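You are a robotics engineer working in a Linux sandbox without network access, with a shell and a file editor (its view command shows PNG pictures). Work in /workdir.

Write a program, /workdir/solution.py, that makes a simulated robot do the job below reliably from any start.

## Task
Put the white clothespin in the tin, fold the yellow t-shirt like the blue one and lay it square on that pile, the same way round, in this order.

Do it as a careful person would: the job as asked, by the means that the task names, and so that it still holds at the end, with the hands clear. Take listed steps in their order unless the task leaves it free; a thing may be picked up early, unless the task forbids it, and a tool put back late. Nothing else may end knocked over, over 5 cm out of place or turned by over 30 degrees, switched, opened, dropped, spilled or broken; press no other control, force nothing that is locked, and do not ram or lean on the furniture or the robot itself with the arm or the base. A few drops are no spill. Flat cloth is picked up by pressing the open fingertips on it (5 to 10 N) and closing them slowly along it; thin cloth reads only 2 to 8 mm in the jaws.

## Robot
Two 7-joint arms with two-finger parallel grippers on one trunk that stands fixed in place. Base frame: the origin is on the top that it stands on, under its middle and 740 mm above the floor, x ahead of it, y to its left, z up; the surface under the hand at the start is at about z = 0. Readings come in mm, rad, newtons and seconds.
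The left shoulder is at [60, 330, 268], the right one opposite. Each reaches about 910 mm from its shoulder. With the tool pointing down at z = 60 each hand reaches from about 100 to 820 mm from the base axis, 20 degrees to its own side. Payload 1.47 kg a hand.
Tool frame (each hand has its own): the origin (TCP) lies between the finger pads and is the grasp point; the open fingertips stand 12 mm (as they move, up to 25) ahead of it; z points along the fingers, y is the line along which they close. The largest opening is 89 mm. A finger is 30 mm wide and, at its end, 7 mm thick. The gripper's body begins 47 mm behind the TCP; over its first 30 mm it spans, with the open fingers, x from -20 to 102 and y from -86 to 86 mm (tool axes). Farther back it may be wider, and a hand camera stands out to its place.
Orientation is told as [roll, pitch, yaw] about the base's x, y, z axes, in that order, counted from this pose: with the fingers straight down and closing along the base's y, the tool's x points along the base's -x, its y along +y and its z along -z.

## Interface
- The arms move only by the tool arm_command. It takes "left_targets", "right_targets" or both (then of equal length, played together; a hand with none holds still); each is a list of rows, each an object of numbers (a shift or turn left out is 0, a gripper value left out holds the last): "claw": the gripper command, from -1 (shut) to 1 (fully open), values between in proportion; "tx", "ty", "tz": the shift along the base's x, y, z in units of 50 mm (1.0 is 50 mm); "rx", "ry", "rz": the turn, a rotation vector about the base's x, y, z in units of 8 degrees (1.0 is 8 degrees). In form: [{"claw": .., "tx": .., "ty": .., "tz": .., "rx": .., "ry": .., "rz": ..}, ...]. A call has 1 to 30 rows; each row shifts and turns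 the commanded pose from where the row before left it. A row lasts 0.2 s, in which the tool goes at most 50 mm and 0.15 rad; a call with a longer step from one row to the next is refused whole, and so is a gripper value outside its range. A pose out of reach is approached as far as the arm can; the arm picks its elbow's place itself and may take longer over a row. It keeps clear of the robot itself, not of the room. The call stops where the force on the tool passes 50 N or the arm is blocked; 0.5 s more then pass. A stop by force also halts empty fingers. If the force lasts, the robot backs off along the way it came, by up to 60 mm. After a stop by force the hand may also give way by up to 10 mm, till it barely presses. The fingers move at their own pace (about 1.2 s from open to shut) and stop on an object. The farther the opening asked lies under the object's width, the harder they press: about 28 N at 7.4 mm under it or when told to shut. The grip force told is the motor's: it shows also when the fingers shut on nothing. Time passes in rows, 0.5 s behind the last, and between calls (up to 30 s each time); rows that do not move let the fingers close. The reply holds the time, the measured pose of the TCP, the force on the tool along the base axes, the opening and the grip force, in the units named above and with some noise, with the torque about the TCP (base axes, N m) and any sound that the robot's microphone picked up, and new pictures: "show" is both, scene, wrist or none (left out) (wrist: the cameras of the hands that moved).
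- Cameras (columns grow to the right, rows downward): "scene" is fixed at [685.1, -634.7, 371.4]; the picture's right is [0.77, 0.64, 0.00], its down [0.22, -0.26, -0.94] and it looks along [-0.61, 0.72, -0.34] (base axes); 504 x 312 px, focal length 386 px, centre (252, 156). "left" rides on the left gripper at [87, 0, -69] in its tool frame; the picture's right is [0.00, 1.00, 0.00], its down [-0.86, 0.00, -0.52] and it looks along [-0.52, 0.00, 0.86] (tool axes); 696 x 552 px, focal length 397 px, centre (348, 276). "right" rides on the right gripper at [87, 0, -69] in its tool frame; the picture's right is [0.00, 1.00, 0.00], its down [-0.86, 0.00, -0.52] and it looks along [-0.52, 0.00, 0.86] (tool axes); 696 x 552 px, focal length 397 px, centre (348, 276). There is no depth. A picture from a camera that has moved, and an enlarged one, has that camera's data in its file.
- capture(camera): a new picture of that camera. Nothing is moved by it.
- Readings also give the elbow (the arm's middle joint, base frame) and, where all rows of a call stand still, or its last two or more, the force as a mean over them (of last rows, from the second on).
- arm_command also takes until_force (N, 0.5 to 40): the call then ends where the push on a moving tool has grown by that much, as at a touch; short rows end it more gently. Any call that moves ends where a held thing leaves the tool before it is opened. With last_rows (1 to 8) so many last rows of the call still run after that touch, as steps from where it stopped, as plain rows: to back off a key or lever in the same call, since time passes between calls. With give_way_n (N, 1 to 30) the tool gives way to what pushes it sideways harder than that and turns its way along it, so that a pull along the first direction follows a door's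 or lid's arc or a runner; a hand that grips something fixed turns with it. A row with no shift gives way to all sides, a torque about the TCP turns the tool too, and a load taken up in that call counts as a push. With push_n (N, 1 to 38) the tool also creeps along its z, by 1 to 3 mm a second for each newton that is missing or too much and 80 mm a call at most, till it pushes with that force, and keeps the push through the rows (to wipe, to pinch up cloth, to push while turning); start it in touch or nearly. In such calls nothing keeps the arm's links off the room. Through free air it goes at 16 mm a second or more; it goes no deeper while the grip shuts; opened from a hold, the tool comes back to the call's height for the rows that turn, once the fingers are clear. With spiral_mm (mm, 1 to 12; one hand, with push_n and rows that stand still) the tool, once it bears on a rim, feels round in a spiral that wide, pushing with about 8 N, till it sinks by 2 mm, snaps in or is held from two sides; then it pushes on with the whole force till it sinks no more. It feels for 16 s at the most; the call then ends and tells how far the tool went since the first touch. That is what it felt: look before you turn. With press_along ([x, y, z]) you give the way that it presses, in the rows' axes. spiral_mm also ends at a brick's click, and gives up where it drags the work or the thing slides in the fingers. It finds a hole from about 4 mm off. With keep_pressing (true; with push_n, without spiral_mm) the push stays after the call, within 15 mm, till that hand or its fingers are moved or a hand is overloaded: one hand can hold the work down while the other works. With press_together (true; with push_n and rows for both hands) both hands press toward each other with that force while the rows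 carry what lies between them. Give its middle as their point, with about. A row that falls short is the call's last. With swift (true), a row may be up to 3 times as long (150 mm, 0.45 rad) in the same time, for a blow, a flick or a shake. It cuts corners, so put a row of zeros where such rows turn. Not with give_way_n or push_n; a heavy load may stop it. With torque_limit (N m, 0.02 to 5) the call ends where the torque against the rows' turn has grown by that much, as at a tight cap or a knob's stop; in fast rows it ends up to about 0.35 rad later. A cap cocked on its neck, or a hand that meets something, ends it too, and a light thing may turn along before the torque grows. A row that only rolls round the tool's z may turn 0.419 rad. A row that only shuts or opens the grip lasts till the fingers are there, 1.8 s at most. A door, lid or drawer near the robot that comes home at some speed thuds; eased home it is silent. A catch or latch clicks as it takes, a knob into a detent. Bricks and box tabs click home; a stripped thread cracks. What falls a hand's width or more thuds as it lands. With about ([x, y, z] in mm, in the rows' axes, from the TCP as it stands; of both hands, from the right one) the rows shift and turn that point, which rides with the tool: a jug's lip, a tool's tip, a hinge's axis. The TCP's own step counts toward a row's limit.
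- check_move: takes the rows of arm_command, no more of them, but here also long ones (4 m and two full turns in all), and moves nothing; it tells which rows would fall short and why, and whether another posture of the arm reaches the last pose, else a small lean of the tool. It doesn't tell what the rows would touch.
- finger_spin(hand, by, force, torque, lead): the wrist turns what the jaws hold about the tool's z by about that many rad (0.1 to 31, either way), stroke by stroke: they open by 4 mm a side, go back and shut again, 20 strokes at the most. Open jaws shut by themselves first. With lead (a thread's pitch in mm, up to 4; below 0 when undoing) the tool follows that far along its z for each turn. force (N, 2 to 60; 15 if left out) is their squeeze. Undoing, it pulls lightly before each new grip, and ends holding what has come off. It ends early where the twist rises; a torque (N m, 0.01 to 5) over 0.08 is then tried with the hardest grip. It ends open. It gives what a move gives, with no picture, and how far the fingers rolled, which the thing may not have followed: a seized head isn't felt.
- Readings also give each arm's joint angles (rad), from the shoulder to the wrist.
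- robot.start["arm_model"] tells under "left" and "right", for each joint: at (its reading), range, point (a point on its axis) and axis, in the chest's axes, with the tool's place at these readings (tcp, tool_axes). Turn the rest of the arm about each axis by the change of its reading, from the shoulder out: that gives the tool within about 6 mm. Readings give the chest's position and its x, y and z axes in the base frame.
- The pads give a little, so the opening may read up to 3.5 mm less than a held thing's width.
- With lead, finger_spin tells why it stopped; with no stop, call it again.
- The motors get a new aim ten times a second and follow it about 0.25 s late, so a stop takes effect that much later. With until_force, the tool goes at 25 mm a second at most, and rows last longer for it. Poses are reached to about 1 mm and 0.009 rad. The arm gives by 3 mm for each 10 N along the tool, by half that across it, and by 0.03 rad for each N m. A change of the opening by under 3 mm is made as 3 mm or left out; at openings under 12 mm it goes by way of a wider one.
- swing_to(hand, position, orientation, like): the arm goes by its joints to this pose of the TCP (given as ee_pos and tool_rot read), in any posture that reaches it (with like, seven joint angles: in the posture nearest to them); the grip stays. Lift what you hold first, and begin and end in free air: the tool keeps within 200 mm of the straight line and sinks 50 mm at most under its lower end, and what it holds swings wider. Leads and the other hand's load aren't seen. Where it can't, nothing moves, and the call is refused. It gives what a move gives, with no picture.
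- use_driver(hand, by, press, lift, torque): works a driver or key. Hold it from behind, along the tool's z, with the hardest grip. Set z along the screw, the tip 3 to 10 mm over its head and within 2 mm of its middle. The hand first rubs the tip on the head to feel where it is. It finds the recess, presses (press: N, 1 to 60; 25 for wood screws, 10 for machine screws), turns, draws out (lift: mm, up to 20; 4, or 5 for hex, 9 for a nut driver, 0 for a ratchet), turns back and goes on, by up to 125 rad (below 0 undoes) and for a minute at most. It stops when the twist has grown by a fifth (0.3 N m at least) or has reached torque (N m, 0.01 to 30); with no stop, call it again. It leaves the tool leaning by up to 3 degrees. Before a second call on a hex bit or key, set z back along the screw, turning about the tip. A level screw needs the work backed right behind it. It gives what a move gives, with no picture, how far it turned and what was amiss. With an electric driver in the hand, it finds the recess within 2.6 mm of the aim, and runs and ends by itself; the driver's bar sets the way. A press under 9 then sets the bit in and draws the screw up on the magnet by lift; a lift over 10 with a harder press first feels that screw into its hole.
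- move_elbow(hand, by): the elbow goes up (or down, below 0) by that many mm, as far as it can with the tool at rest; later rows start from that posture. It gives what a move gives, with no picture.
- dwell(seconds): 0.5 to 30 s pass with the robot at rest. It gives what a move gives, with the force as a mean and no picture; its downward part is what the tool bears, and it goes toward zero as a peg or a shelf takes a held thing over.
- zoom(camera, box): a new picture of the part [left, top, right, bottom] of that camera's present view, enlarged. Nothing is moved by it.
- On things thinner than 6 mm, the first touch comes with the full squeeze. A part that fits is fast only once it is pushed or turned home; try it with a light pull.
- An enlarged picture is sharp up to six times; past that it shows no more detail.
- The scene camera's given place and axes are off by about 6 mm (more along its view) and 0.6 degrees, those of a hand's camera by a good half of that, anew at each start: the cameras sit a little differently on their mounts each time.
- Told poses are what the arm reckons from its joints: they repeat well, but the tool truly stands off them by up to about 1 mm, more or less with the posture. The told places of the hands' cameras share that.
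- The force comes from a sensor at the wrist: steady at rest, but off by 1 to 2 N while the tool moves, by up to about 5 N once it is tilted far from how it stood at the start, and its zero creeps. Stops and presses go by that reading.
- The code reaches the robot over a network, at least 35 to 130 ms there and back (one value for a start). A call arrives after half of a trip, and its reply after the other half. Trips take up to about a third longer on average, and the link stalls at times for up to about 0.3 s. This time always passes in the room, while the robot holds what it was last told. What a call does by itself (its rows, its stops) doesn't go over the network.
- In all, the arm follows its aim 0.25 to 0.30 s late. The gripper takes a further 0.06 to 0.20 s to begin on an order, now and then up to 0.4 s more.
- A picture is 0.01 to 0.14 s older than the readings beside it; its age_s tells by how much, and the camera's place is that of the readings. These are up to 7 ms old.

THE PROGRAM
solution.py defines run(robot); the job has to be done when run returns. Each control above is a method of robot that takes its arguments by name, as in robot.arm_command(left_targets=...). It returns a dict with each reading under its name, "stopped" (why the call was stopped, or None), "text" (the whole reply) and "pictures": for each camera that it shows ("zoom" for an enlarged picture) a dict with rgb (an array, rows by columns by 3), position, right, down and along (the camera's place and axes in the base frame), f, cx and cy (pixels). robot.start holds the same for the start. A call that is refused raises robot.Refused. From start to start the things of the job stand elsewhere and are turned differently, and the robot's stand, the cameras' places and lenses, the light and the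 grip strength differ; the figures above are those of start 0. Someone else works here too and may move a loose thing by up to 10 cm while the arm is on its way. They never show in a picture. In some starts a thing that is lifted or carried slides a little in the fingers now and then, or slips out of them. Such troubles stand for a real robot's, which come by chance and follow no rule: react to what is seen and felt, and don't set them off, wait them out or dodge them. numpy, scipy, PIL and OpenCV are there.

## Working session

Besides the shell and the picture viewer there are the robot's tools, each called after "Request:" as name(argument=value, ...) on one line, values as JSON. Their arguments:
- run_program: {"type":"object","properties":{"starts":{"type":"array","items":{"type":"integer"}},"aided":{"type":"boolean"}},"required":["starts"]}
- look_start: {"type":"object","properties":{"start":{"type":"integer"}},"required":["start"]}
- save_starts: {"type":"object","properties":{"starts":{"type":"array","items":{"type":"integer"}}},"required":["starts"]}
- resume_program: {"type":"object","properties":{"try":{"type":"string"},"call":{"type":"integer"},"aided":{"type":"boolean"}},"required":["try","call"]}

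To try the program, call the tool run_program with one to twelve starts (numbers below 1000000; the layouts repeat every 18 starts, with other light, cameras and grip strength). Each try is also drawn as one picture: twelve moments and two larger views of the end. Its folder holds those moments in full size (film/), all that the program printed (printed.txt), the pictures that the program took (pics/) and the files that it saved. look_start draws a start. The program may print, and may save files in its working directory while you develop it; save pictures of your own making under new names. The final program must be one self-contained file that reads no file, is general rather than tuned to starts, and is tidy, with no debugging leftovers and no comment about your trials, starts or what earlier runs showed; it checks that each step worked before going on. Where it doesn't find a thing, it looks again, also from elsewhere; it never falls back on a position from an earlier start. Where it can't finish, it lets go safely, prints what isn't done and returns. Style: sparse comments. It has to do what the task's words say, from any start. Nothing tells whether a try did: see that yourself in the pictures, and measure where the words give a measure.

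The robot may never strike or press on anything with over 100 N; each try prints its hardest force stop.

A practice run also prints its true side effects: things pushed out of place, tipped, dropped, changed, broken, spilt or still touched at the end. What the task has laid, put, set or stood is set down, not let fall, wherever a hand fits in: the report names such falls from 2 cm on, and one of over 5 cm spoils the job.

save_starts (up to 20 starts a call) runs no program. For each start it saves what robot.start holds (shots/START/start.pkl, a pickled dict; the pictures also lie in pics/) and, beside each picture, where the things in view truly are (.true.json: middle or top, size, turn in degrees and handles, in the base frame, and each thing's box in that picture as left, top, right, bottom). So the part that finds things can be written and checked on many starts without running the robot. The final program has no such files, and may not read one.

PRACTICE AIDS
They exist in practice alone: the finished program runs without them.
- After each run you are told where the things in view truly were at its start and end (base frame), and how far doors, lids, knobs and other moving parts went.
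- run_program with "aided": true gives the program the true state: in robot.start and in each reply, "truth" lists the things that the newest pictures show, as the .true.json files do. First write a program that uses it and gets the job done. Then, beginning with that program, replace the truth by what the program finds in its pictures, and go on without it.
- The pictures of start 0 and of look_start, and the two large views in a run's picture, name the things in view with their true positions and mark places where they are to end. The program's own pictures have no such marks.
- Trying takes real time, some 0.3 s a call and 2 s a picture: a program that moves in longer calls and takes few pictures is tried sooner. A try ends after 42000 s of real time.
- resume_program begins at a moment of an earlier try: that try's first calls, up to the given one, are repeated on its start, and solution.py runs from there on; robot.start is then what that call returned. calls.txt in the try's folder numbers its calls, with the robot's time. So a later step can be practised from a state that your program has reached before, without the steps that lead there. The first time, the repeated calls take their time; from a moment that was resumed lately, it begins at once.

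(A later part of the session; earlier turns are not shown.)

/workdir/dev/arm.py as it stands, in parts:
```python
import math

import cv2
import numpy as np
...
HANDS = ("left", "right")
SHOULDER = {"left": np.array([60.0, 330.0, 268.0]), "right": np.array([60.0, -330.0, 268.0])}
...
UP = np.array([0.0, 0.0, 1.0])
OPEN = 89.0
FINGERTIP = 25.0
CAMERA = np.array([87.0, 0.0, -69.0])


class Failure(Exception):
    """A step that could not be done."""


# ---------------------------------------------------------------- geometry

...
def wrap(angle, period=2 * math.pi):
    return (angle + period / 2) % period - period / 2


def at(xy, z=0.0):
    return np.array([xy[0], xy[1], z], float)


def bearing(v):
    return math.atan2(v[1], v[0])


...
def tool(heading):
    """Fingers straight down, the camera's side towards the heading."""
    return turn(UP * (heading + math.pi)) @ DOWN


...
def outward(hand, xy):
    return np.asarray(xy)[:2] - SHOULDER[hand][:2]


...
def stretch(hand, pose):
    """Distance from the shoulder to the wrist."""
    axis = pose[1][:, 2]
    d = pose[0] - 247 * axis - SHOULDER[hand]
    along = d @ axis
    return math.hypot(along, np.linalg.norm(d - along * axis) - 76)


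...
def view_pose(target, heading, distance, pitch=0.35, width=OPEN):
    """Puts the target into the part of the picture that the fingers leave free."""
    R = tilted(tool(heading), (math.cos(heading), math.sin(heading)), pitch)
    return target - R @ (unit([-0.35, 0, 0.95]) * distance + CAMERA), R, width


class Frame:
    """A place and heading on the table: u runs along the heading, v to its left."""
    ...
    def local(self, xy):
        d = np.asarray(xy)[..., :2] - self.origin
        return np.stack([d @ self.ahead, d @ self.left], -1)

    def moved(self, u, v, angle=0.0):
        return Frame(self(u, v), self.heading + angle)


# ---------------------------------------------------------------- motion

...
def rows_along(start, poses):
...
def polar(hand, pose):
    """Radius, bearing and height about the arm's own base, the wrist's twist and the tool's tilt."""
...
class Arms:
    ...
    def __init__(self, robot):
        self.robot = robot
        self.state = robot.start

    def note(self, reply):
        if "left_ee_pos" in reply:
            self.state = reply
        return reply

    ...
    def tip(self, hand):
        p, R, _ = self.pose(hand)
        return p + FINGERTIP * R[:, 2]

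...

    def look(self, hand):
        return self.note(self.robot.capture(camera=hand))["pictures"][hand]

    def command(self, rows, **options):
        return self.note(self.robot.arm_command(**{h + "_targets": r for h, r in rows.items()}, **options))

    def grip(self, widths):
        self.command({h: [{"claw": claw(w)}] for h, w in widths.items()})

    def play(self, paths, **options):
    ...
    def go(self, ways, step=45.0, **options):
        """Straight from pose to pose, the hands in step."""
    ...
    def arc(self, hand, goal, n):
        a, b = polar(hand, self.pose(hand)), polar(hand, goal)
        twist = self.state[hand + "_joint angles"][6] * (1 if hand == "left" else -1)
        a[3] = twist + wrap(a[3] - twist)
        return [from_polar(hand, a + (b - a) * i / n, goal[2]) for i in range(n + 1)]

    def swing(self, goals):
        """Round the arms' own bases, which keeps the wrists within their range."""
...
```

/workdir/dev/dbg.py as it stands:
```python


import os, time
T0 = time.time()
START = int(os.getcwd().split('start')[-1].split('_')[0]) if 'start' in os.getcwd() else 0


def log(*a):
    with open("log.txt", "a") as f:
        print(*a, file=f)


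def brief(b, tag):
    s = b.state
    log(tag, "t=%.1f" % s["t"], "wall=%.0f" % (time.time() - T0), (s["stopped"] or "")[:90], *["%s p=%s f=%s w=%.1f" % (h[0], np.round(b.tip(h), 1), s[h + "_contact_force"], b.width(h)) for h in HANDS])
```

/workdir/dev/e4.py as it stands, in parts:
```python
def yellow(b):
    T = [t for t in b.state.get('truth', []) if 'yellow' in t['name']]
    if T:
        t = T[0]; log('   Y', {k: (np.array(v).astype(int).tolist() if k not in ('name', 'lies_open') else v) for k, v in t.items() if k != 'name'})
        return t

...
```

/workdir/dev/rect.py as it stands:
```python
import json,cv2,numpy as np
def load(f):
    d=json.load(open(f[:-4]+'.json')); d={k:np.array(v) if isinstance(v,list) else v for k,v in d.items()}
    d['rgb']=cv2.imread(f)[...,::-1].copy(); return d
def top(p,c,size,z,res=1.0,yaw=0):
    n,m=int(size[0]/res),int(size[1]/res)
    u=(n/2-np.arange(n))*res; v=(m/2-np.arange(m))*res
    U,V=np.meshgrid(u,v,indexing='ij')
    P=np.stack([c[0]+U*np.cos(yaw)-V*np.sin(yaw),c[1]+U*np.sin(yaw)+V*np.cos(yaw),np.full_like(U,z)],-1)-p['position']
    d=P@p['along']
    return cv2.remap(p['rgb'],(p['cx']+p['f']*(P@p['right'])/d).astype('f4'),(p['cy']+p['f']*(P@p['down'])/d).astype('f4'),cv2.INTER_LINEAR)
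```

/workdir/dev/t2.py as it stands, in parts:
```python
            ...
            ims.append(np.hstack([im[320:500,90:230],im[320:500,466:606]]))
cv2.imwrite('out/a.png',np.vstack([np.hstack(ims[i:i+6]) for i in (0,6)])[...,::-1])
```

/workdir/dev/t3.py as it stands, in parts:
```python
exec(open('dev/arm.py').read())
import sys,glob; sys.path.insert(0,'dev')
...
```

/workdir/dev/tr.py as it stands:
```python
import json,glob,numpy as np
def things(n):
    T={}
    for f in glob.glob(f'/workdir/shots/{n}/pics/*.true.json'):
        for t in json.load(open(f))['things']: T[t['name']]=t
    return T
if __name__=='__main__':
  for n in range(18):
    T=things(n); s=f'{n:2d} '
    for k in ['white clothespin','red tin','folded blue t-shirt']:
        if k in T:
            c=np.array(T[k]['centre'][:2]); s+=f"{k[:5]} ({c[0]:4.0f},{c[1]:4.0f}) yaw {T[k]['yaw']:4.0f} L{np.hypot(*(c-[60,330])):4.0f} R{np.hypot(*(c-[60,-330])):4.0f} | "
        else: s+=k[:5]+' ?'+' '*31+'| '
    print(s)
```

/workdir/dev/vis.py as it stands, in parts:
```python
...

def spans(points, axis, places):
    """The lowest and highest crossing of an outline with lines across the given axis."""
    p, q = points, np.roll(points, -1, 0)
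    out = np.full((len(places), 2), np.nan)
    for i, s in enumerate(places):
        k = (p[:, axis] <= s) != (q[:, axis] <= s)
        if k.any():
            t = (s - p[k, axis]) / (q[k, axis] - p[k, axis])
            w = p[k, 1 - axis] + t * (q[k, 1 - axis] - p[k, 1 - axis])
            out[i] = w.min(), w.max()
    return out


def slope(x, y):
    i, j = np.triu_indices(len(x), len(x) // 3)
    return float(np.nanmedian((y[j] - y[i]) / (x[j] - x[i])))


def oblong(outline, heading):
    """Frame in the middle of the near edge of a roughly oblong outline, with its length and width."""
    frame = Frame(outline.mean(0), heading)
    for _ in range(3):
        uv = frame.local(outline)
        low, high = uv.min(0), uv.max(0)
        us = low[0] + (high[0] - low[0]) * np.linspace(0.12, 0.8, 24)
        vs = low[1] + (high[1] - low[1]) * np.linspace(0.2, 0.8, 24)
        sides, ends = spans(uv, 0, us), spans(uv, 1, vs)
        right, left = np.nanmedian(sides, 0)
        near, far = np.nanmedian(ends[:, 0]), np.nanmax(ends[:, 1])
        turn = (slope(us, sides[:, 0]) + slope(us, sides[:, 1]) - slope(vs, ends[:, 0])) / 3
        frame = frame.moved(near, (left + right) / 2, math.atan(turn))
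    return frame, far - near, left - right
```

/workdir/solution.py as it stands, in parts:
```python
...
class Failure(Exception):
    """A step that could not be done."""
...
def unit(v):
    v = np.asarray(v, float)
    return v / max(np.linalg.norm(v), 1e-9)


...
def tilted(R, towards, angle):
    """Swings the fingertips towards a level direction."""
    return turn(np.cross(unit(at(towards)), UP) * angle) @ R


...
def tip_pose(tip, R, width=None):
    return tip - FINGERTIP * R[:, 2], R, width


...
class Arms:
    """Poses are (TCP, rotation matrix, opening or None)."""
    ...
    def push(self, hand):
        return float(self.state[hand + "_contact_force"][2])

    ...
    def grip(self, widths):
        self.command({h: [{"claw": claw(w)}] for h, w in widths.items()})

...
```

```bash
cd /workdir; python3 - <<'EOF'
s=open('dev/arm.py').read()
i=s.index('# ---------------------------------------------------------------- motion')
open('dev/p1_geo.py','w').write(s[:i])
m=s[i:]
m=m.replace('''        self.state = robot.start
''','''        self.state = robot.start
        self.mount_errors = {hand: [] for hand in HANDS}
''')
m=m.replace('''    def look(self, hand):
        return self.note(self.robot.capture(camera=hand))["pictures"][hand]
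''','''    def look(self, hand):
        picture = Picture(self.note(self.robot.capture(camera=hand))["pictures"][hand])
        error = picture.mount_error() if self.width(hand) > OPEN - 2 else None
        if error is not None:
            self.mount_errors[hand].append(error)
        if self.mount_errors[hand]:
            picture.position += picture.axes @ np.median(self.mount_errors[hand], 0)
        return picture
''')
m+='''
    def can_reach(self, hand, poses):
        """Whether the arm can swing to the first pose and go on through the others."""
        if max(stretch(hand, pose) for pose in poses) > 630 or abs(polar(hand, poses[0])[3]) > 2.6:
            return False
        rows = rows_along(self.pose(hand), self.arc(hand, poses[0], 4)[1:] + poses[1:])
        return "fall short" not in self.robot.check_move(**{hand + "_targets": rows})["text"]

    def rise(self, hands, height):
        low = {h: self.pose(h) for h in hands if self.tip(h)[2] < height - 5}
        if low:
            self.go({h: [(p + UP * (height - self.tip(h)[2]), R, None)] for h, (p, R, _) in low.items()})

    def park(self, *hands):
        self.rise(hands, 130)
        self.swing({h: (at(SHOULDER[h] * [1, 1.2, 1] + [290, 0, 0], 330), tool(0), OPEN) for h in hands})

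    def look_at(self, hand, target, distance, heading=None):
        """A picture from as straight above the target as the arm allows."""
        radial = bearing(outward(hand, target))
        for way in (radial,) if heading is None else (heading, radial):
            for pitch in (0.35, 0.55, 0.15, -0.05, -0.25, 0.75):
                pose = view_pose(target, way, distance, pitch)
                if self.can_reach(hand, [pose]):
                    self.rise([hand], min(130, pose[0][2] - FINGERTIP))
                    self.swing({hand: pose})
                    return self.look(hand)
        return None
'''
open('dev/p3_arm.py','w').write(m)
EOF
cat > dev/p2_vis.py <<'EOF'
# ---------------------------------------------------------------- seeing

def disc(size):
    size = max(3, int(size) | 1)
    return cv2.getStructuringElement(cv2.MORPH_ELLIPSE, (size, size))


def area(points):
    return cv2.contourArea(points.astype(np.float32))


def outlines(mask, least):
    """Outer contours in pixels, the largest first."""
    found, _ = cv2.findContours(mask.astype(np.uint8), cv2.RETR_EXTERNAL, cv2.CHAIN_APPROX_NONE)
    return sorted((c[:, 0] for c in found if cv2.contourArea(c) >= least), key=lambda c: -area(c))


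class Picture:
    def __init__(self, data):
        self.position = np.array(data["position"], float)
        self.axes = np.array([data["right"], data["down"], data["along"]], float).T
        self.f, self.centre = data["f"], np.array([data["cx"], data["cy"]])
        rgb = cv2.GaussianBlur(data["rgb"].astype(np.float32) / 255, (0, 0), 0.8)
        h, s, v = self.hue, self.saturation, self.value = cv2.split(cv2.cvtColor(rgb, cv2.COLOR_RGB2HSV))
        self.yellow = (h > 33) & (h < 70) & (s > 0.42) & (v > 0.22)
        self.blue = (h > 195) & (h < 245) & (s > 0.33) & (v > 0.15)
        self.red = ((h < 10) | (h > 345)) & (s > 0.55) & (v > 0.12)
        self.pink = (h > 305) & (h < 350) & (s > 0.15) & (s < 0.62) & (v > 0.3)
        self.wood = (h > 8) & (h < 36) & (s > 0.14)

    def on_plane(self, pixels, z):
        rays = np.c_[(pixels - self.centre) / self.f, np.ones(len(pixels))] @ self.axes.T
        reach = (z - self.position[2]) / np.minimum(rays[:, 2], -1e-3)
        return (self.position + rays * reach[:, None])[:, :2]

    def pixels(self, mm):
        return mm * self.f / self.position[2]

    def filled(self, outline):
        return cv2.fillPoly(np.zeros(self.hue.shape, np.uint8), [outline], 1)

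    def whole(self, outline):
        return outline.min() > 1 and (outline.max(0) < np.array(self.hue.shape[::-1]) - 2).all()

    def footprint(self, outline, bottom, top):
        """What the outline of a solid, convex thing leaves for its ground plan."""
        hull = cv2.convexHull(outline)[:, 0]
        low, high = (self.on_plane(hull, z).astype(np.float32) for z in (bottom, top))
        size, common = cv2.intersectConvexConvex(low, high)
        return common[:, 0].astype(float) if size > 50 else high.astype(float)

    def mount_error(self):
        """How far the camera sits from its told place, from where it sees the open fingertips."""
        dark = ((self.saturation * self.value < 0.09) & (self.value < 0.55)).astype(np.uint8)
        tips = []
        for column in (106, 470):
            patch = cv2.morphologyEx(dark[305:410, column:column + 120], cv2.MORPH_OPEN, np.ones((5, 5), np.uint8))
            labels = cv2.connectedComponents(patch)[1]
            if not labels[-1].any():
                return None
            finger = labels == np.bincount(labels[-1][labels[-1] > 0]).argmax()
            widths = finger.sum(1)
            top = int(np.argmax(widths >= 12))
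            if not (0 < top < 75 and 25 < widths[top + 5] < 37 and 43 < widths[top + 25] < 61):
                return None
            tips.append([column + np.nonzero(finger[top + 2:top + 8])[1].mean(), 305 + top])
        a, b = (np.array(tips) - self.centre) / self.f
        if abs(a[1] - b[1]) > 0.015:
            return None
        return FINGERTIPS_SEEN - np.r_[(a + b) / 2, 1] * FINGERTIPS_APART / (b[0] - a[0])


def boxed(points, heading):
    """Centre frame, length and width of the points' box along a heading."""
    frame = Frame((0, 0), heading)
    low, high = frame.local(points).min(0), frame.local(points).max(0)
    return frame.moved(*(low + high) / 2), *(high - low)


def long_axis(polygon):
    m = cv2.moments(polygon.astype(np.float32))
    return math.atan2(2 * m["mu11"], m["mu20"] - m["mu02"]) / 2


def tightest_box(points):
    _, (a, b), degrees = cv2.minAreaRect(points.astype(np.float32))
    return boxed(points, wrap(math.radians(degrees) + (0 if a >= b else math.pi / 2), math.pi))


def find_pin(picture):
    """Centre frame of the white clothespin: a small, slim, pale thing that lies by itself."""
    pale = picture.value * (1 - picture.saturation)
    rise = cv2.morphologyEx(pale, cv2.MORPH_TOPHAT, np.ones((int(picture.pixels(45)) | 1,) * 2, np.uint8))
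    mask = (rise > 0.2) & (picture.saturation < 0.3) & (picture.value > 0.5) & ~picture.pink
    mask = cv2.morphologyEx(mask.astype(np.uint8), cv2.MORPH_CLOSE, disc(picture.pixels(4)))
    found = []
    for outline in filter(picture.whole, outlines(mask, 40)):
        hull = cv2.convexHull(outline)[:, 0]
        shape = picture.on_plane(hull, PIN_TOP - 3)
        frame, length, width = boxed(shape, long_axis(shape))
        if not (62 < length < 98 and 9 < width < 36):
            continue
        body = picture.filled(hull)
        ring = cv2.dilate(body, disc(picture.pixels(16))) > cv2.dilate(body, disc(picture.pixels(6)))
        alone = (picture.wood | picture.yellow | picture.red | picture.pink)[ring].mean()
        if alone > 0.6 and mask[body > 0].mean() > 0.45:
            found.append((alone + np.percentile(pale[body > 0], 75) - abs(length - 77) / 40, frame))
    return max(found, key=lambda f: f[0])[1] if found else None


def find_tin(picture):
    """Centre frame of the red tin, its size, and the middle of the widest free lane in it."""
    mask = cv2.morphologyEx((picture.red | picture.pink).astype(np.uint8), cv2.MORPH_OPEN, disc(3))
    mask = cv2.morphologyEx(mask, cv2.MORPH_CLOSE, disc(picture.pixels(8)))
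    for outline in filter(picture.whole, outlines(mask, 600)):
        shape = picture.footprint(outline, 8, TIN_TOP)
        frame, length, width = tightest_box(shape)
        body = picture.filled(cv2.convexHull(outline)[:, 0]) > 0
        if not (100 < length < 150 and 62 < width < 108 and picture.red[body].mean() > 0.35):
            continue
        lane = 0.0
        for pink in outlines(picture.pink & body, picture.pixels(11) ** 2)[:1]:
            across = frame.local(picture.on_plane(pink, PIN_TOP + 2))[:, 1]
            lanes = (-width / 2 + 8, across.min()), (across.max(), width / 2 - 8)
            lane = float(np.mean(max(lanes, key=lambda ends: ends[1] - ends[0])))
        return Tin(frame, length, width, lane)
    return None


EOF
python3 - <<'EOF'
s=open('/workdir/dev/p1_geo.py').read()
s=s.replace('import math\n','import math\nfrom collections import namedtuple\n')
s=s.replace('''CAMERA = np.array([87.0, 0.0, -69.0])
''','''CAMERA = np.array([87.0, 0.0, -69.0])
FINGERTIPS_SEEN = np.array([0.0, 20.2, 105.7])  # the middle of the open fingertips, in camera axes
FINGERTIPS_APART = 96.8
PIN_TOP = 16.0
TIN_TOP = 35.0

Tin = namedtuple("Tin", "frame length width lane")
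''')
open('/workdir/dev/p1_geo.py','w').write(s)
EOF
cat > dev/t4.py <<'EOF'
for f in ('p1_geo','p2_vis'): exec(open(f'dev/{f}.py').read())
import sys,glob; sys.path.insert(0,'dev')
from rect import load
from tr import things
for f in sorted(sum((glob.glob(a) for a in sys.argv[1:]),[])):
    n=int(f.split('start')[1].split('/')[0])%18; T=things(n)
    p=Picture(load(f)); e=p.mount_error()
    if e is not None: p.position+=p.axes@e
    s=f[5:].replace('pics/','')+' '+('' if e is None else str(e.round()))
    pin=find_pin(p); tin=find_tin(p)
    if pin: t=T['white clothespin']; s+=' PIN %s %.0f'%((pin.origin-t['centre'][:2]).round(),wrap(math.degrees(pin.heading)-t['yaw'],180))
    if tin: t=T['red tin']; s+=' TIN %s %.0f %.0fx%.0f lane %.0f'%((tin.frame.origin-t['centre'][:2]).round(),wrap(math.degrees(tin.frame.heading)-t['yaw'],180),tin.length,tin.width,tin.lane)
    if pin or tin or '010' in f: print(s)
EOF
python3 dev/t4.py 'runs/010*/pics/00[34]_*.png' 'runs/006_start[0-7]/pics/*_left.png'
```

```text
006_start0/023_left.png [2. 2. 1.] PIN [3. 5.] 5
006_start0/036_left.png [ 2.  1. -0.] PIN [3. 4.] 5 TIN [ 9. 35.] 42 126x62 lane 18
006_start0/057_left.png [2. 2. 1.] TIN [-5. 11.] 1 104x89 lane 0
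006_start1/023_left.png [-2.  4.  3.] PIN [3. 4.] -4
006_start1/037_left.png [-2.  5.  3.] PIN [6. 4.] -6
006_start1/059_left.png [-2.  4.  3.] TIN [6. 1.] -1 123x84 lane -12
006_start2/023_left.png [-2.  0. -1.] PIN [4. 1.] 3
006_start2/037_left.png [-2.  1. -1.] PIN [240. -57.] -87
006_start2/046_left.png  PIN [  0. 245.] -29
006_start2/058_left.png [-1.  1. -0.] TIN [7. 2.] -0 123x87 lane 0
006_start3/000_left.png [-2. -1.  8.] PIN [491. 552.] 2
006_start3/035_left.png [-2. -1.  8.] PIN [   8. -461.] 42
006_start3/056_left.png [-1. -1.  8.] TIN [9. 1.] -0 123x85 lane 0
006_start4/056_left.png  TIN [6. 5.] 0 123x84 lane 10
006_start5/056_left.png [-0.  0. -7.] TIN [ 8. -1.] 0 122x89 lane 0
006_start6/023_left.png [ 1. -2. -7.] PIN [-8.  1.] -0
006_start6/058_left.png [ 1. -2. -6.] PIN [179. 441.] -25 TIN [-0.  1.] -1 123x86 lane -11
006_start7/023_left.png [-1.  4. -1.] PIN [4. 3.] 4
006_start7/036_left.png [-2.  4. -2.] PIN [4. 2.] 4 TIN [  8. -41.] 55 107x63 lane 0
006_start7/058_left.png [-1.  4. -2.] TIN [9. 2.] -1 125x85 lane 0
010_start18/003_left.png  TIN [1. 6.] 0 125x84 lane -8
010_start18/004_right.png  PIN [-2.  3.] 0
010_start23/003_left.png  TIN [4. 3.] -0 124x84 lane 8
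010_start23/004_right.png  PIN [0. 5.] 3
010_start25/003_left.png [ 4.  4. -7.] TIN [3. 6.] -0 124x84 lane 0
010_start25/004_right.png  PIN [-3. -8.] 0 TIN [ 2. -8.] -1 126x84 lane -9
010_start32/003_left.png  TIN [ 0. -4.] -1 127x85 lane 8
010_start32/004_right.png  PIN [ 0. -6.] 0
```

```bash
cd /workdir; cat > dev/t5.py <<'EOF'
for f in ('p1_geo','p2_vis'): exec(open(f'dev/{f}.py').read())
import sys,glob; sys.path.insert(0,'dev')
from rect import load
def crop(f,kind):
    d=load('runs/'+f.replace('/','/pics/')+'.png'); p=Picture(d)
    o=find_pin(p) if kind=='p' else find_tin(p).frame
    q=(at(o.origin,14)-p.position)@p.axes; c=(p.centre+p.f*q[:2]/q[2]).astype(int)
    im=np.pad(d['rgb'],((70,70),(70,70),(0,0)))[c[1]:c[1]+140,c[0]:c[0]+140]
    if kind=='t':
        sl=(slice(max(c[1]-40,0),c[1]+40),slice(max(c[0]-55,0),c[0]+55)); h,s,v=p.hue[sl],p.saturation[sl],p.value[sl]
        k=(h>300)&(h<352)&(v>.3); r=p.red[sl]
        print(f,'pinkish',k.sum(),[np.percentile(x[k],[10,50,90]).round(2).tolist() for x in (h,s,v)] if k.any() else '', 'red',[np.percentile(x[r],[5,50,95]).round(2).tolist() for x in ((h+180)%360-180,s,v)])
    return cv2.resize(im,(280,280))
A=[crop(f,'p') for f in ['006_start2/037_left','006_start2/046_left','006_start3/000_left','006_start3/035_left','006_start6/058_left']]
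B=[crop(f,'t') for f in ['006_start2/058_left','006_start3/056_left','006_start5/056_left','010_start25/003_left','010_start18/003_left']]
cv2.imwrite('out/a.png',np.vstack([np.hstack(A),np.hstack(B)])[...,::-1])
EOF
python3 dev/t5.py
```

```text
006_start2/058_left pinkish 226 [[338.51, 343.77, 350.62], [0.38, 0.43, 0.52], [0.62, 0.77, 0.91]] red [[-0.54, 2.11, 7.57], [0.58, 0.72, 0.82], [0.21, 0.39, 0.62]]
006_start3/056_left pinkish 37 [[347.71, 350.51, 351.83], [0.34, 0.38, 0.41], [0.81, 0.9, 0.93]] red [[3.05, 4.4, 7.16], [0.66, 0.75, 0.79], [0.36, 0.63, 0.82]]
006_start5/056_left pinkish 0  red [[3.29, 4.48, 6.69], [0.59, 0.69, 0.75], [0.32, 0.61, 0.8]]
010_start25/003_left pinkish 203 [[347.68, 349.11, 351.3], [0.32, 0.39, 0.44], [0.63, 0.85, 0.93]] red [[3.61, 4.88, 7.87], [0.58, 0.72, 0.81], [0.29, 0.52, 0.69]]
010_start18/003_left pinkish 549 [[347.88, 348.68, 350.84], [0.41, 0.44, 0.54], [0.45, 0.78, 0.91]] red [[2.58, 5.01, 7.09], [0.61, 0.72, 0.77], [0.33, 0.65, 0.85]]
```

View /workdir/out/a.png

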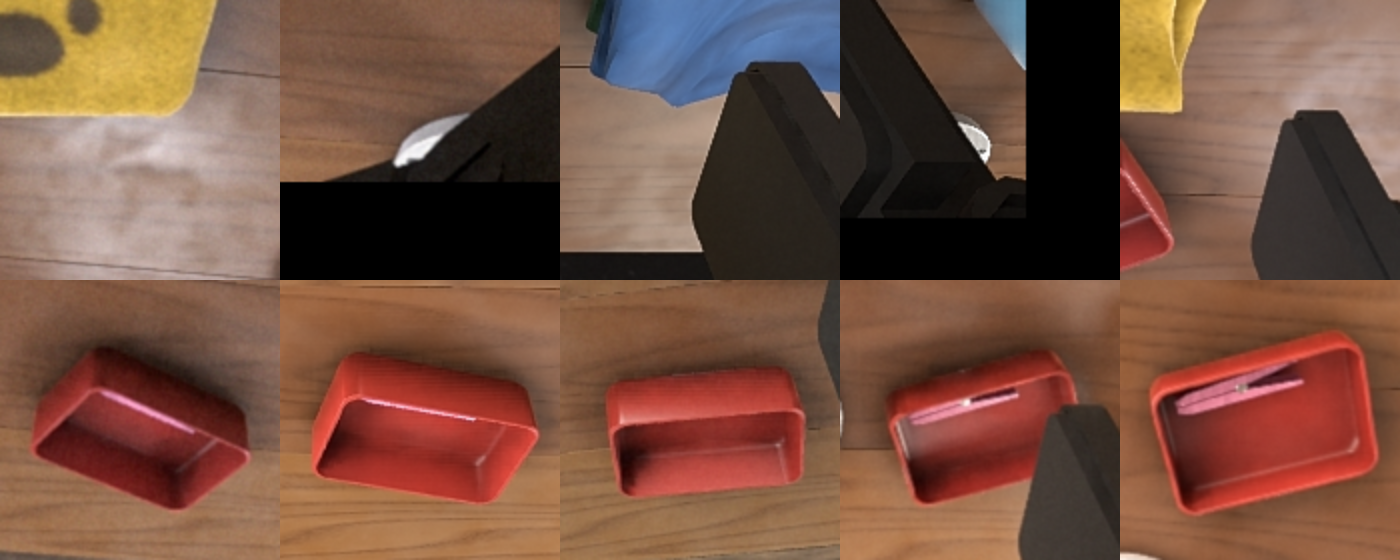

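Request:
save_starts(starts=[1000,1001,1002,1003,1004,1005,1006,1007,1008,1009,1010,1011,1012,1013,1014,1015,1016,1017,1018,1019])

```text
shots/1000: start.pkl, pics/000_scene.true.json, pics/000_right.true.json, pics/000_left.true.json
shots/1001: start.pkl, pics/000_scene.true.json, pics/000_right.true.json, pics/000_left.true.json
shots/1002: start.pkl, pics/000_scene.true.json, pics/000_right.true.json, pics/000_left.true.json
shots/1003: start.pkl, pics/000_scene.true.json, pics/000_right.true.json, pics/000_left.true.json
shots/1004: start.pkl, pics/000_scene.true.json, pics/000_right.true.json, pics/000_left.true.json
shots/1005: start.pkl, pics/000_scene.true.json, pics/000_right.true.json, pics/000_left.true.json
shots/1006: start.pkl, pics/000_scene.true.json, pics/000_right.true.json, pics/000_left.true.json
shots/1007: start.pkl, pics/000_scene.true.json, pics/000_right.true.json, pics/000_left.true.json
shots/1008: start.pkl, pics/000_scene.true.json, pics/000_right.true.json, pics/000_left.true.json
shots/1009: start.pkl, pics/000_scene.true.json, pics/000_right.true.json, pics/000_left.true.json
shots/1010: start.pkl, pics/000_scene.true.json, pics/000_right.true.json, pics/000_left.true.json
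shots/1011: start.pkl, pics/000_scene.true.json, pics/000_right.true.json, pics/000_left.true.json
shots/1012: start.pkl, pics/000_scene.true.json, pics/000_right.true.json, pics/000_left.true.json
shots/1013: start.pkl, pics/000_scene.true.json, pics/000_right.true.json, pics/000_left.true.json
shots/1014: start.pkl, pics/000_scene.true.json, pics/000_right.true.json, pics/000_left.true.json
shots/1015: start.pkl, pics/000_scene.true.json, pics/000_right.true.json, pics/000_left.true.json
shots/1016: start.pkl, pics/000_scene.true.json, pics/000_right.true.json, pics/000_left.true.json
shots/1017: start.pkl, pics/000_scene.true.json, pics/000_right.true.json, pics/000_left.true.json
shots/1018: start.pkl, pics/000_scene.true.json, pics/000_right.true.json, pics/000_left.true.json
shots/1019: start.pkl, pics/000_scene.true.json, pics/000_right.true.json, pics/000_left.true.json
```

```bash
cd /workdir; cat > dev/t6.py <<'EOF'
for f in ('p1_geo','p2_vis'): exec(open(f'dev/{f}.py').read())
import sys,glob,json; sys.path.insert(0,'dev')
from rect import load
rows=[]
for f in sorted(glob.glob('shots/*/pics/000_left.png')+glob.glob('shots/*/pics/000_right.png')+glob.glob('runs/010*/pics/00[34]*.png')):
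    p=Picture(load(f)); h,s,v=p.hue,p.saturation,p.value
    yy,xx=np.mgrid[:552,:696]; xy=p.on_plane(np.c_[xx.ravel(),yy.ravel()],0).reshape(552,696,2)
    tab=(xy[...,0]<620)&(xy[...,0]>0)&(abs(xy[...,1])<480)
    w=tab&(h>9)&(h<34)&(s>.3)&(v>.2); y=cv2.erode((tab&(h>34)&(h<75)&(s>.4)&(v>.2)).astype(np.uint8),disc(7))>0; bl=cv2.erode(p.blue.astype(np.uint8),disc(7))>0
    g=lambda m,x,q: np.percentile(x[m],q) if m.sum()>1500 else np.nan
    rows.append([g(w,h,1),g(w,h,50),g(w,h,99),g(w,s,50),g(y,h,1),g(y,h,50),g(y,h,99),g(y,s,1),g(y,s,50),g(y,v,1),g(y,v,50),g(bl&tab,h,50),g(bl&tab,s,50)])
R=np.array(rows); np.set_printoptions(linewidth=200,suppress=True,precision=2)
print('woodH1,50,99,S  yelH1,50,99,S1,S50,V1,V50  blueH,S'); print(np.nanmin(R,0)); print(np.nanmedian(R,0)); print(np.nanmax(R,0))
d=R[:,5]-R[:,1]; print('yellow-wood',np.nanmin(d),np.nanmax(d), 'y1-w50',np.nanmin(R[:,4]-R[:,1]),'w99-w50',np.nanpercentile(R[:,2]-R[:,1],[50,90,100]))
EOF
python3 dev/t6.py
```

```text
woodH1,50,99,S  yelH1,50,99,S1,S50,V1,V50  blueH,S
[ 15.35  21.3   26.8    0.42  36.42  38.04  39.99   0.5    0.62   0.48   0.63 201.91   0.46]
[ 21.68  24.25  31.86   0.52  41.3   42.92  44.43   0.64   0.7    0.67   0.84 215.77   0.54]
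[ 25.62  27.17  33.68   0.62  46.21  47.88  59.39   0.72   0.77   0.85   1.   218.64   0.61]
yellow-wood 15.168428421020508 22.11604118347168 y1-w50 13.522598266601562 w99-w50 [ 7.79  9.1  10.96]
```

```bash
cd /workdir; python3 - <<'EOF'
s=open('dev/p2_vis.py').read()
old=s[s.index('        self.yellow = '):s.index('    def on_plane')]
s=s.replace(old,'''        brown = (h > 12) & (h < 33) & (s > 0.3) & (v > 0.2)
        table = np.clip(np.median(h[brown]), 19, 29) if brown.mean() > 0.08 else 24
        tint = wrap(h - table, 360)
        self.wood = (abs(tint) < 11) & (s * v > 0.09)
        self.yellow = (tint > 9.5) & (tint < 45) & (s > 0.42) & (v > 0.22)
        self.red = (tint < -11) & (tint > -38) & (s > 0.55) & (v > 0.12)
        self.pink = (tint < -27) & (tint > -75) & (s > 0.2) & (s < 0.58) & (v > 0.3)
        self.blue = (h > 195) & (h < 245) & (s > 0.3) & (v > 0.15)

''')
s=s.replace('''        if alone > 0.6 and mask[body > 0].mean() > 0.45:
            found.append((alone + np.percentile(pale[body > 0], 75) - abs(length - 77) / 40, frame))
''','''        contrast = np.percentile(pale[body > 0], 75) - np.percentile(pale[ring], 60)
        if alone > 0.7 and contrast > 0.25 and mask[body > 0].mean() > 0.45:
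            found.append((alone + contrast - abs(length - 77) / 40, frame))
''')
s+='''def spans(points, axis, places):
    """The lowest and highest crossing of an outline with lines across the given axis."""
    p, q = points, np.roll(points, -1, 0)
    ends = np.zeros((len(places), 2))
    for i, place in enumerate(places):
        k = (p[:, axis] <= place) != (q[:, axis] <= place)
        if k.any():
            share = (place - p[k, axis]) / (q[k, axis] - p[k, axis])
            across = p[k, 1 - axis] + share * (q[k, 1 - axis] - p[k, 1 - axis])
            ends[i] = across.min(), across.max()
    return ends


def slope(x, y):
    i, j = np.triu_indices(len(x), len(x) // 3)
    return float(np.median((y[j] - y[i]) / (x[j] - x[i])))


def measure(outline, heading, straight=0.8):
    """Fits the near edge and, over a share of the length, the two sides of a piece of cloth."""
    frame = Frame(outline.mean(0), heading)
    for _ in range(3):
        uv = frame.local(outline)
        us = uv[:, 0].min() + np.ptp(uv[:, 0]) * np.linspace(0.12, straight, 24)
        sides = spans(uv, 0, us)
        right, left = np.median(sides, 0)
        vs = right + (left - right) * np.linspace(0.2, 0.8, 24)
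        near = spans(uv, 1, vs)[:, 0]
        skew = (slope(us, sides[:, 0]) + slope(us, sides[:, 1]) - slope(vs, near)) / 3
        frame = frame.moved(np.median(near), (left + right) / 2, math.atan(skew))
    uv = frame.local(outline)
    return Cloth(frame, uv[:, 0].max(), left - right, uv)


def yellow_outline(picture, z, whole=True):
    mask = cv2.morphologyEx(picture.yellow.astype(np.uint8), cv2.MORPH_OPEN, disc(3))
    for outline in outlines(mask, picture.pixels(110) ** 2)[:1]:
        if picture.whole(outline) or not whole:
            return picture.on_plane(outline, z)
    return None


def find_yellow(picture):
    outline = yellow_outline(picture, 3, whole=False)
    return None if outline is None else boxed(outline, 0)[0]


def collar_heading(outline):
    """Along a spread shirt's line of symmetry, towards the end with the sleeves."""
    m = cv2.moments(outline.astype(np.float32))
    middle = m["m10"] / m["m00"], m["m01"] / m["m00"]
    places = np.linspace(-170, 170, 18)

    def profile(heading):
        return spans(Frame(middle, heading).local(outline), 0, places)

    heading = min(np.radians(np.arange(-90, 90, 3)), key=lambda a: abs(profile(a).sum(1)).mean())
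    widths = np.diff(profile(heading))[:, 0]
    return heading if places[widths.argmax()] > 0 else wrap(heading + math.pi)


def blue_outlines(picture):
    """Blue patches that bear a pale print, with the print's pixels."""
    mask = cv2.morphologyEx(picture.blue.astype(np.uint8), cv2.MORPH_OPEN, disc(3))
    for outline in outlines(mask, picture.pixels(70) ** 2):
        body = picture.filled(cv2.convexHull(outline)[:, 0]) > 0
        marks = body & (picture.saturation < 0.2) & (picture.value > np.median(picture.value[body]))
        if marks.sum() > 0.02 * body.sum():
            yield outline, np.argwhere(marks)[:, ::-1]


def find_blue(picture):
    for outline, _ in blue_outlines(picture):
        return boxed(picture.on_plane(outline, PILE_TOP), 0)[0]
    return None


def find_pile(picture):
    """The folded blue shirt, headed from its fold, where the print is, to its collar."""
    for outline, marks in blue_outlines(picture):
        shape = picture.on_plane(outline, PILE_TOP - 5)
        frame, length, width = tightest_box(shape)
        if picture.whole(outline) and 140 < width < length < 300 and area(shape) > 0.83 * length * width:
            flipped = frame.local(picture.on_plane(marks, PILE_TOP))[:, 0].mean() > 0
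            return measure(shape, wrap(frame.heading + math.pi * flipped), 0.7)
    return None


'''
open('dev/p2_vis.py','w').write(s)
s=open('dev/p1_geo.py').read()
s=s.replace('''TIN_TOP = 35.0
''','''TIN_TOP = 35.0
PILE_TOP = 42.0
''').replace('''Tin = namedtuple("Tin", "frame length width lane")
''','''Tin = namedtuple("Tin", "frame length width lane")
Cloth = namedtuple("Cloth", "frame length width outline")  # the frame lies in the middle of the near edge
''')
open('dev/p1_geo.py','w').write(s)
EOF
cat > dev/p4_pin.py <<'EOF'


# ---------------------------------------------------------------- searching

SURVEY = (
    {"left": (240, 330, 0.1), "right": (240, -200, 0.1)},
    {"left": (470, 480, 0.35), "right": (470, -30, 0.35)},
    {"left": (170, 90, 0.1), "right": (220, -450, 0.1)},
    {"left": (200, 600, 0.1), "right": (170, -60, 0.1)},
    {"left": (430, 660, 0.35), "right": (450, -400, 0.35)},
)


def search(arms, first, name, *finders):
    """Looks over the table from one place after another until every finder has its thing."""
    found = [None] * len(finders)
    for i in range(len(SURVEY)):
        spots = SURVEY[(first + i) % len(SURVEY)]
        arms.rise(HANDS, 130)
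        arms.swing({h: view_pose(at((x, y)), 0, 490, pitch) for h, (x, y, pitch) in spots.items()})
        for hand in HANDS:
            picture = arms.look(hand)
            found = [thing or find(picture) for thing, find in zip(found, finders)]
            if all(found):
                return found
    raise Failure("cannot find " + name)


def examine(arms, hand, find, target, distances, heading=None):
    """A closer look; from farther off if the thing isn't where it was."""
    for distance in distances:
        picture = arms.look_at(hand, target, distance, heading)
        thing = picture and find(picture)
        if thing:
            return thing
    return None


def other(hand):
    return HANDS[hand == "left"]


def distance_from(hand, xy):
    return float(np.linalg.norm(outward(hand, xy)))


# ---------------------------------------------------------------- the clothespin

PIN_GRIP = 4.0  # height of the fingertips over the pin's underside
PIN_CARRY = 56.0


def way_down(arms, hand, frame, floor, width):
    """Hovering and low pose with the jaws across the frame's heading, leaning only as the reach demands."""
    radial = outward(hand, frame.origin)
    headings = sorted((frame.heading, frame.heading + math.pi), key=lambda a: abs(wrap(a - bearing(radial))))
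    sense = 1 if np.linalg.norm(radial) > 400 else -1
    for lean in np.arange(0, 0.65, 0.1):
        for heading in headings:
            R = tilted(tool(heading), radial, sense * lean)
            low = floor + PIN_GRIP + 10 * math.sin(lean)
            poses = [tip_pose(at(frame.origin, z), R, width) for z in (PIN_CARRY, low)]
            deeper = tip_pose(at(frame.origin + unit(radial) * sense * 8, low - 4), R, width)
            if arms.can_reach(hand, poses + [deeper]):
                return poses
    return None


def holds_pin(arms, hand):
    return 7 < arms.width(hand) < 28


def pick_pin(arms, hand, pin):
    for _ in range(3):
        poses = way_down(arms, hand, pin, 0, 60)
        if poses is None:
            return False
        hover = poses[0]
        arms.swing({hand: (hover[0] + UP * 15, hover[1], 60)})
        seen = find_pin(arms.look(hand))
        if seen is None:
            return False
        shift = at(seen.origin - pin.origin)
        if np.linalg.norm(shift) < 12 and abs(wrap(seen.heading - pin.heading, math.pi)) < 0.2:
            break
        pin = seen
    else:
        return False
    low, R = poses[1][0] + shift, poses[1][1]
    arms.go({hand: [(low + UP * 32, R, 32)]})
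    arms.go({hand: [(low, R, 32)]}, step=4, until_force=5)
    if arms.push(hand) > 2.5:
        arms.go({hand: [(arms.pose(hand)[0] + UP * 4, R, None)]})
    arms.grip({hand: 0})
    arms.go({hand: [(hover[0] + shift, R, 0)]}, step=20)
    return holds_pin(arms, hand)


def set_pin_down(arms, hand, poses):
    """Lowers the pin until it bears and lets go; False if it met something on the way."""
    hover, low = poses
    arms.go({hand: [hover]})
    if arms.go({hand: [(low[0] + UP * 10, low[1], 0)]}, step=5, until_force=5):
        arms.go({hand: [(low[0] - UP * 4, low[1], 0)]}, step=2, until_force=3)
    landed = arms.pose(hand)[0][2] < low[0][2] + 15
    if landed:
        arms.grip({hand: arms.width(hand) + 11})
    arms.go({hand: [(hover[0], hover[1], None)]}, step=15)
    return landed


def carry_to_tin(arms, hand, tin):
    for _ in range(4):
        poses = holds_pin(arms, hand) and way_down(arms, hand, tin.frame.moved(0, tin.lane), 4, 0)
        if not poses:
            return
        arms.swing({hand: poses[0]})
        if not holds_pin(arms, hand):
            return
        seen = find_tin(arms.look(hand))
        if seen and np.linalg.norm(seen.frame.origin - tin.frame.origin) < 10 and set_pin_down(arms, hand, poses):
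            return
        tin = examine(arms, hand, find_tin, at((seen or tin).frame.origin, 20), (250, 360)) or tin


def lay_pin_aside(arms, hand, xy):
    poses = way_down(arms, hand, Frame(xy, 0), 0, 0)
    if poses:
        arms.swing({hand: poses[0]})
        set_pin_down(arms, hand, poses)


def pin_lies_in(pin, tin):
    return (abs(tin.frame.local(pin.origin)) < [tin.length / 2 - 25, tin.width / 2 - 4]).all()


def pin_is_in_tin(arms, hand, tin):
    for distance in (250, 340):
        picture = arms.look_at(hand, at(tin.frame.origin, 20), distance)
        pin, seen = (picture and find(picture) for find in (find_pin, find_tin))
        if pin and seen:
            return pin_lies_in(pin, seen)
    return False


def put_pin_in_tin(arms):
    for attempt in range(7):
        pin, tin = search(arms, attempt // 2 * 2, "the white clothespin and the tin", find_pin, find_tin)
        places = pin.origin, tin.frame.origin
        hand = min(HANDS, key=lambda h: max(abs(distance_from(h, xy) - 420) for xy in places))
        if max(distance_from(hand, xy) for xy in places) > 800:
            hand = min(HANDS, key=lambda h: distance_from(h, pin.origin))
        arms.park(other(hand))
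        if pin_lies_in(pin, tin) and pin_is_in_tin(arms, hand, tin):
            return
        in_reach = distance_from(hand, tin.frame.origin) <= 800
        if in_reach:
            tin = examine(arms, hand, find_tin, at(tin.frame.origin, 20), (250, 360))
        pin = tin and examine(arms, hand, find_pin, at(pin.origin, 10), (240, 360))
        if pin and pick_pin(arms, hand, pin):
            if in_reach:
                carry_to_tin(arms, hand, tin)
            if holds_pin(arms, hand) and arms.state[hand + "_grip_force"] > 3:
                lay_pin_aside(arms, hand, pin.origin if in_reach else (330, 0))
            elif pin_is_in_tin(arms, hand, tin):
                return
    raise Failure("the clothespin did not get into the tin")
EOF
cat > dev/e7.py <<'EOF'


def trace_all():
    import functools
    def short(x):
        if isinstance(x, Frame): return 'F(%.0f,%.0f,%.0f)' % (*x.origin, math.degrees(x.heading))
        if isinstance(x, Tin): return 'Tin(%s %.0fx%.0f lane %.0f)' % (short(x.frame), *x[1:])
        if isinstance(x, Cloth): return 'Cloth(%s %.0fx%.0f v %.0f..%.0f)' % (short(x.frame), x.length, x.width, x.outline[:, 1].min(), x.outline[:, 1].max())
        if isinstance(x, (bool, np.bool_, type(None), str)): return str(x)
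        return '.'
    def wrap_fn(name):
        f = globals()[name]
        def g(*a, **k):
            r = f(*a, **k); log('  ', name, short(r)); return r
        globals()[name] = g
    for n in ('find_pin', 'find_tin', 'find_pile', 'find_blue', 'find_yellow', 'pick_pin', 'set_pin_down', 'pin_is_in_tin', 'see_cloth', 'pinch'):
        if n in globals(): wrap_fn(n)
    cmd, play, reach = Arms.command, Arms.play, Arms.can_reach
    def command(self, rows, **o):
        r = cmd(self, rows, **o); s = self.state
        log('%.1f' % s['t'], 'w%.0f' % (time.time() - T0), list(o) or '', (s['stopped'] or '')[:80], *['%s %s f=%s w=%.1f' % (h[0], self.tip(h).round().astype(int).tolist(), s[h + '_contact_force'], self.width(h)) for h in rows]); return r
    def play2(self, paths, **o):
        r = play(self, paths, **o)
        if not r and not o: log('   SHORT', self.state['text'][:200].replace('\n', ' '))
        return r
    Arms.command, Arms.play = command, play2
EOF
cat > dev/e7run.py <<'EOF'


def run(robot):
    trace_all()
    arms = Arms(robot)
    try:
        put_pin_in_tin(arms)
        log('DONE')
        for k in range(1):
            shirt, pile = search(arms, 1, 'shirts', find_yellow, find_blue)
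            arms.park('right')
            examine(arms, 'left', find_pile, at(pile.origin, 40), (360, 450), 0.)
            arms.look_at('left', at(shirt.origin, 0), 560, 0.)
    except Failure as e:
        log('FAIL', e)
    log({h: np.round(v, 1).tolist() for h, v in arms.mount_errors.items()})
EOF
cat dev/p1_geo.py dev/p2_vis.py dev/p3_arm.py dev/p4_pin.py dev/dbg.py dev/e7.py dev/e7run.py > solution.py; python3 -c "import solution"; python3 dev/t4.py 'runs/010*/pics/00[34]_*.png' 'runs/006_start[0-7]/pics/*_left.png'
```

```text
006_start0/023_left.png [2. 2. 1.] PIN [3. 5.] 5
006_start0/036_left.png [ 2.  1. -0.] PIN [3. 4.] 5 TIN [10. 35.] 42 126x63 lane 19
006_start0/057_left.png [2. 2. 1.] TIN [-4. 11.] 1 104x90 lane -12
006_start1/023_left.png [-2.  4.  3.] PIN [3. 4.] -4
006_start1/037_left.png [-2.  5.  3.] PIN [6. 4.] -6
006_start1/059_left.png [-2.  4.  3.] TIN [6. 1.] -1 124x85 lane -12
006_start2/023_left.png [-2.  0. -1.] PIN [4. 1.] 3
006_start2/037_left.png [-2.  1. -1.] PIN [4. 1.] 3
006_start2/058_left.png [-1.  1. -0.] TIN [8. 2.] -0 124x89 lane 13
006_start3/035_left.png [-2. -1.  8.] PIN [12.  2.] 1
006_start3/056_left.png [-1. -1.  8.] TIN [9. 1.] -0 125x88 lane 0
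006_start4/056_left.png  TIN [7. 5.] -1 126x86 lane 11
006_start5/056_left.png [-0.  0. -7.] TIN [ 8. -0.] 0 124x93 lane 0
006_start6/023_left.png [ 1. -2. -7.] PIN [-8.  1.] -0
006_start6/058_left.png [ 1. -2. -6.] TIN [-0.  1.] -1 124x87 lane -12
006_start7/023_left.png [-1.  4. -1.] PIN [4. 3.] 4
006_start7/036_left.png [-2.  4. -2.] PIN [4. 2.] 4 TIN [ 10. -41.] 56 108x64 lane 0
006_start7/058_left.png [-1.  4. -2.] TIN [10.  2.] -1 125x87 lane 0
010_start18/003_left.png  TIN [1. 6.] 0 127x87 lane -10
010_start18/004_right.png  PIN [-2.  3.] 0
010_start23/003_left.png  TIN [5. 3.] -0 126x85 lane 10
010_start23/004_right.png  PIN [0. 5.] 3
010_start25/003_left.png [ 4.  4. -7.] TIN [3. 7.] -1 126x87 lane -11
010_start25/004_right.png  PIN [-3. -8.] 0 TIN [ 2. -8.] -1 129x86 lane -10
010_start32/003_left.png  TIN [ 1. -4.] -1 128x87 lane 9
010_start32/004_right.png  PIN [ 0. -6.] 0
```

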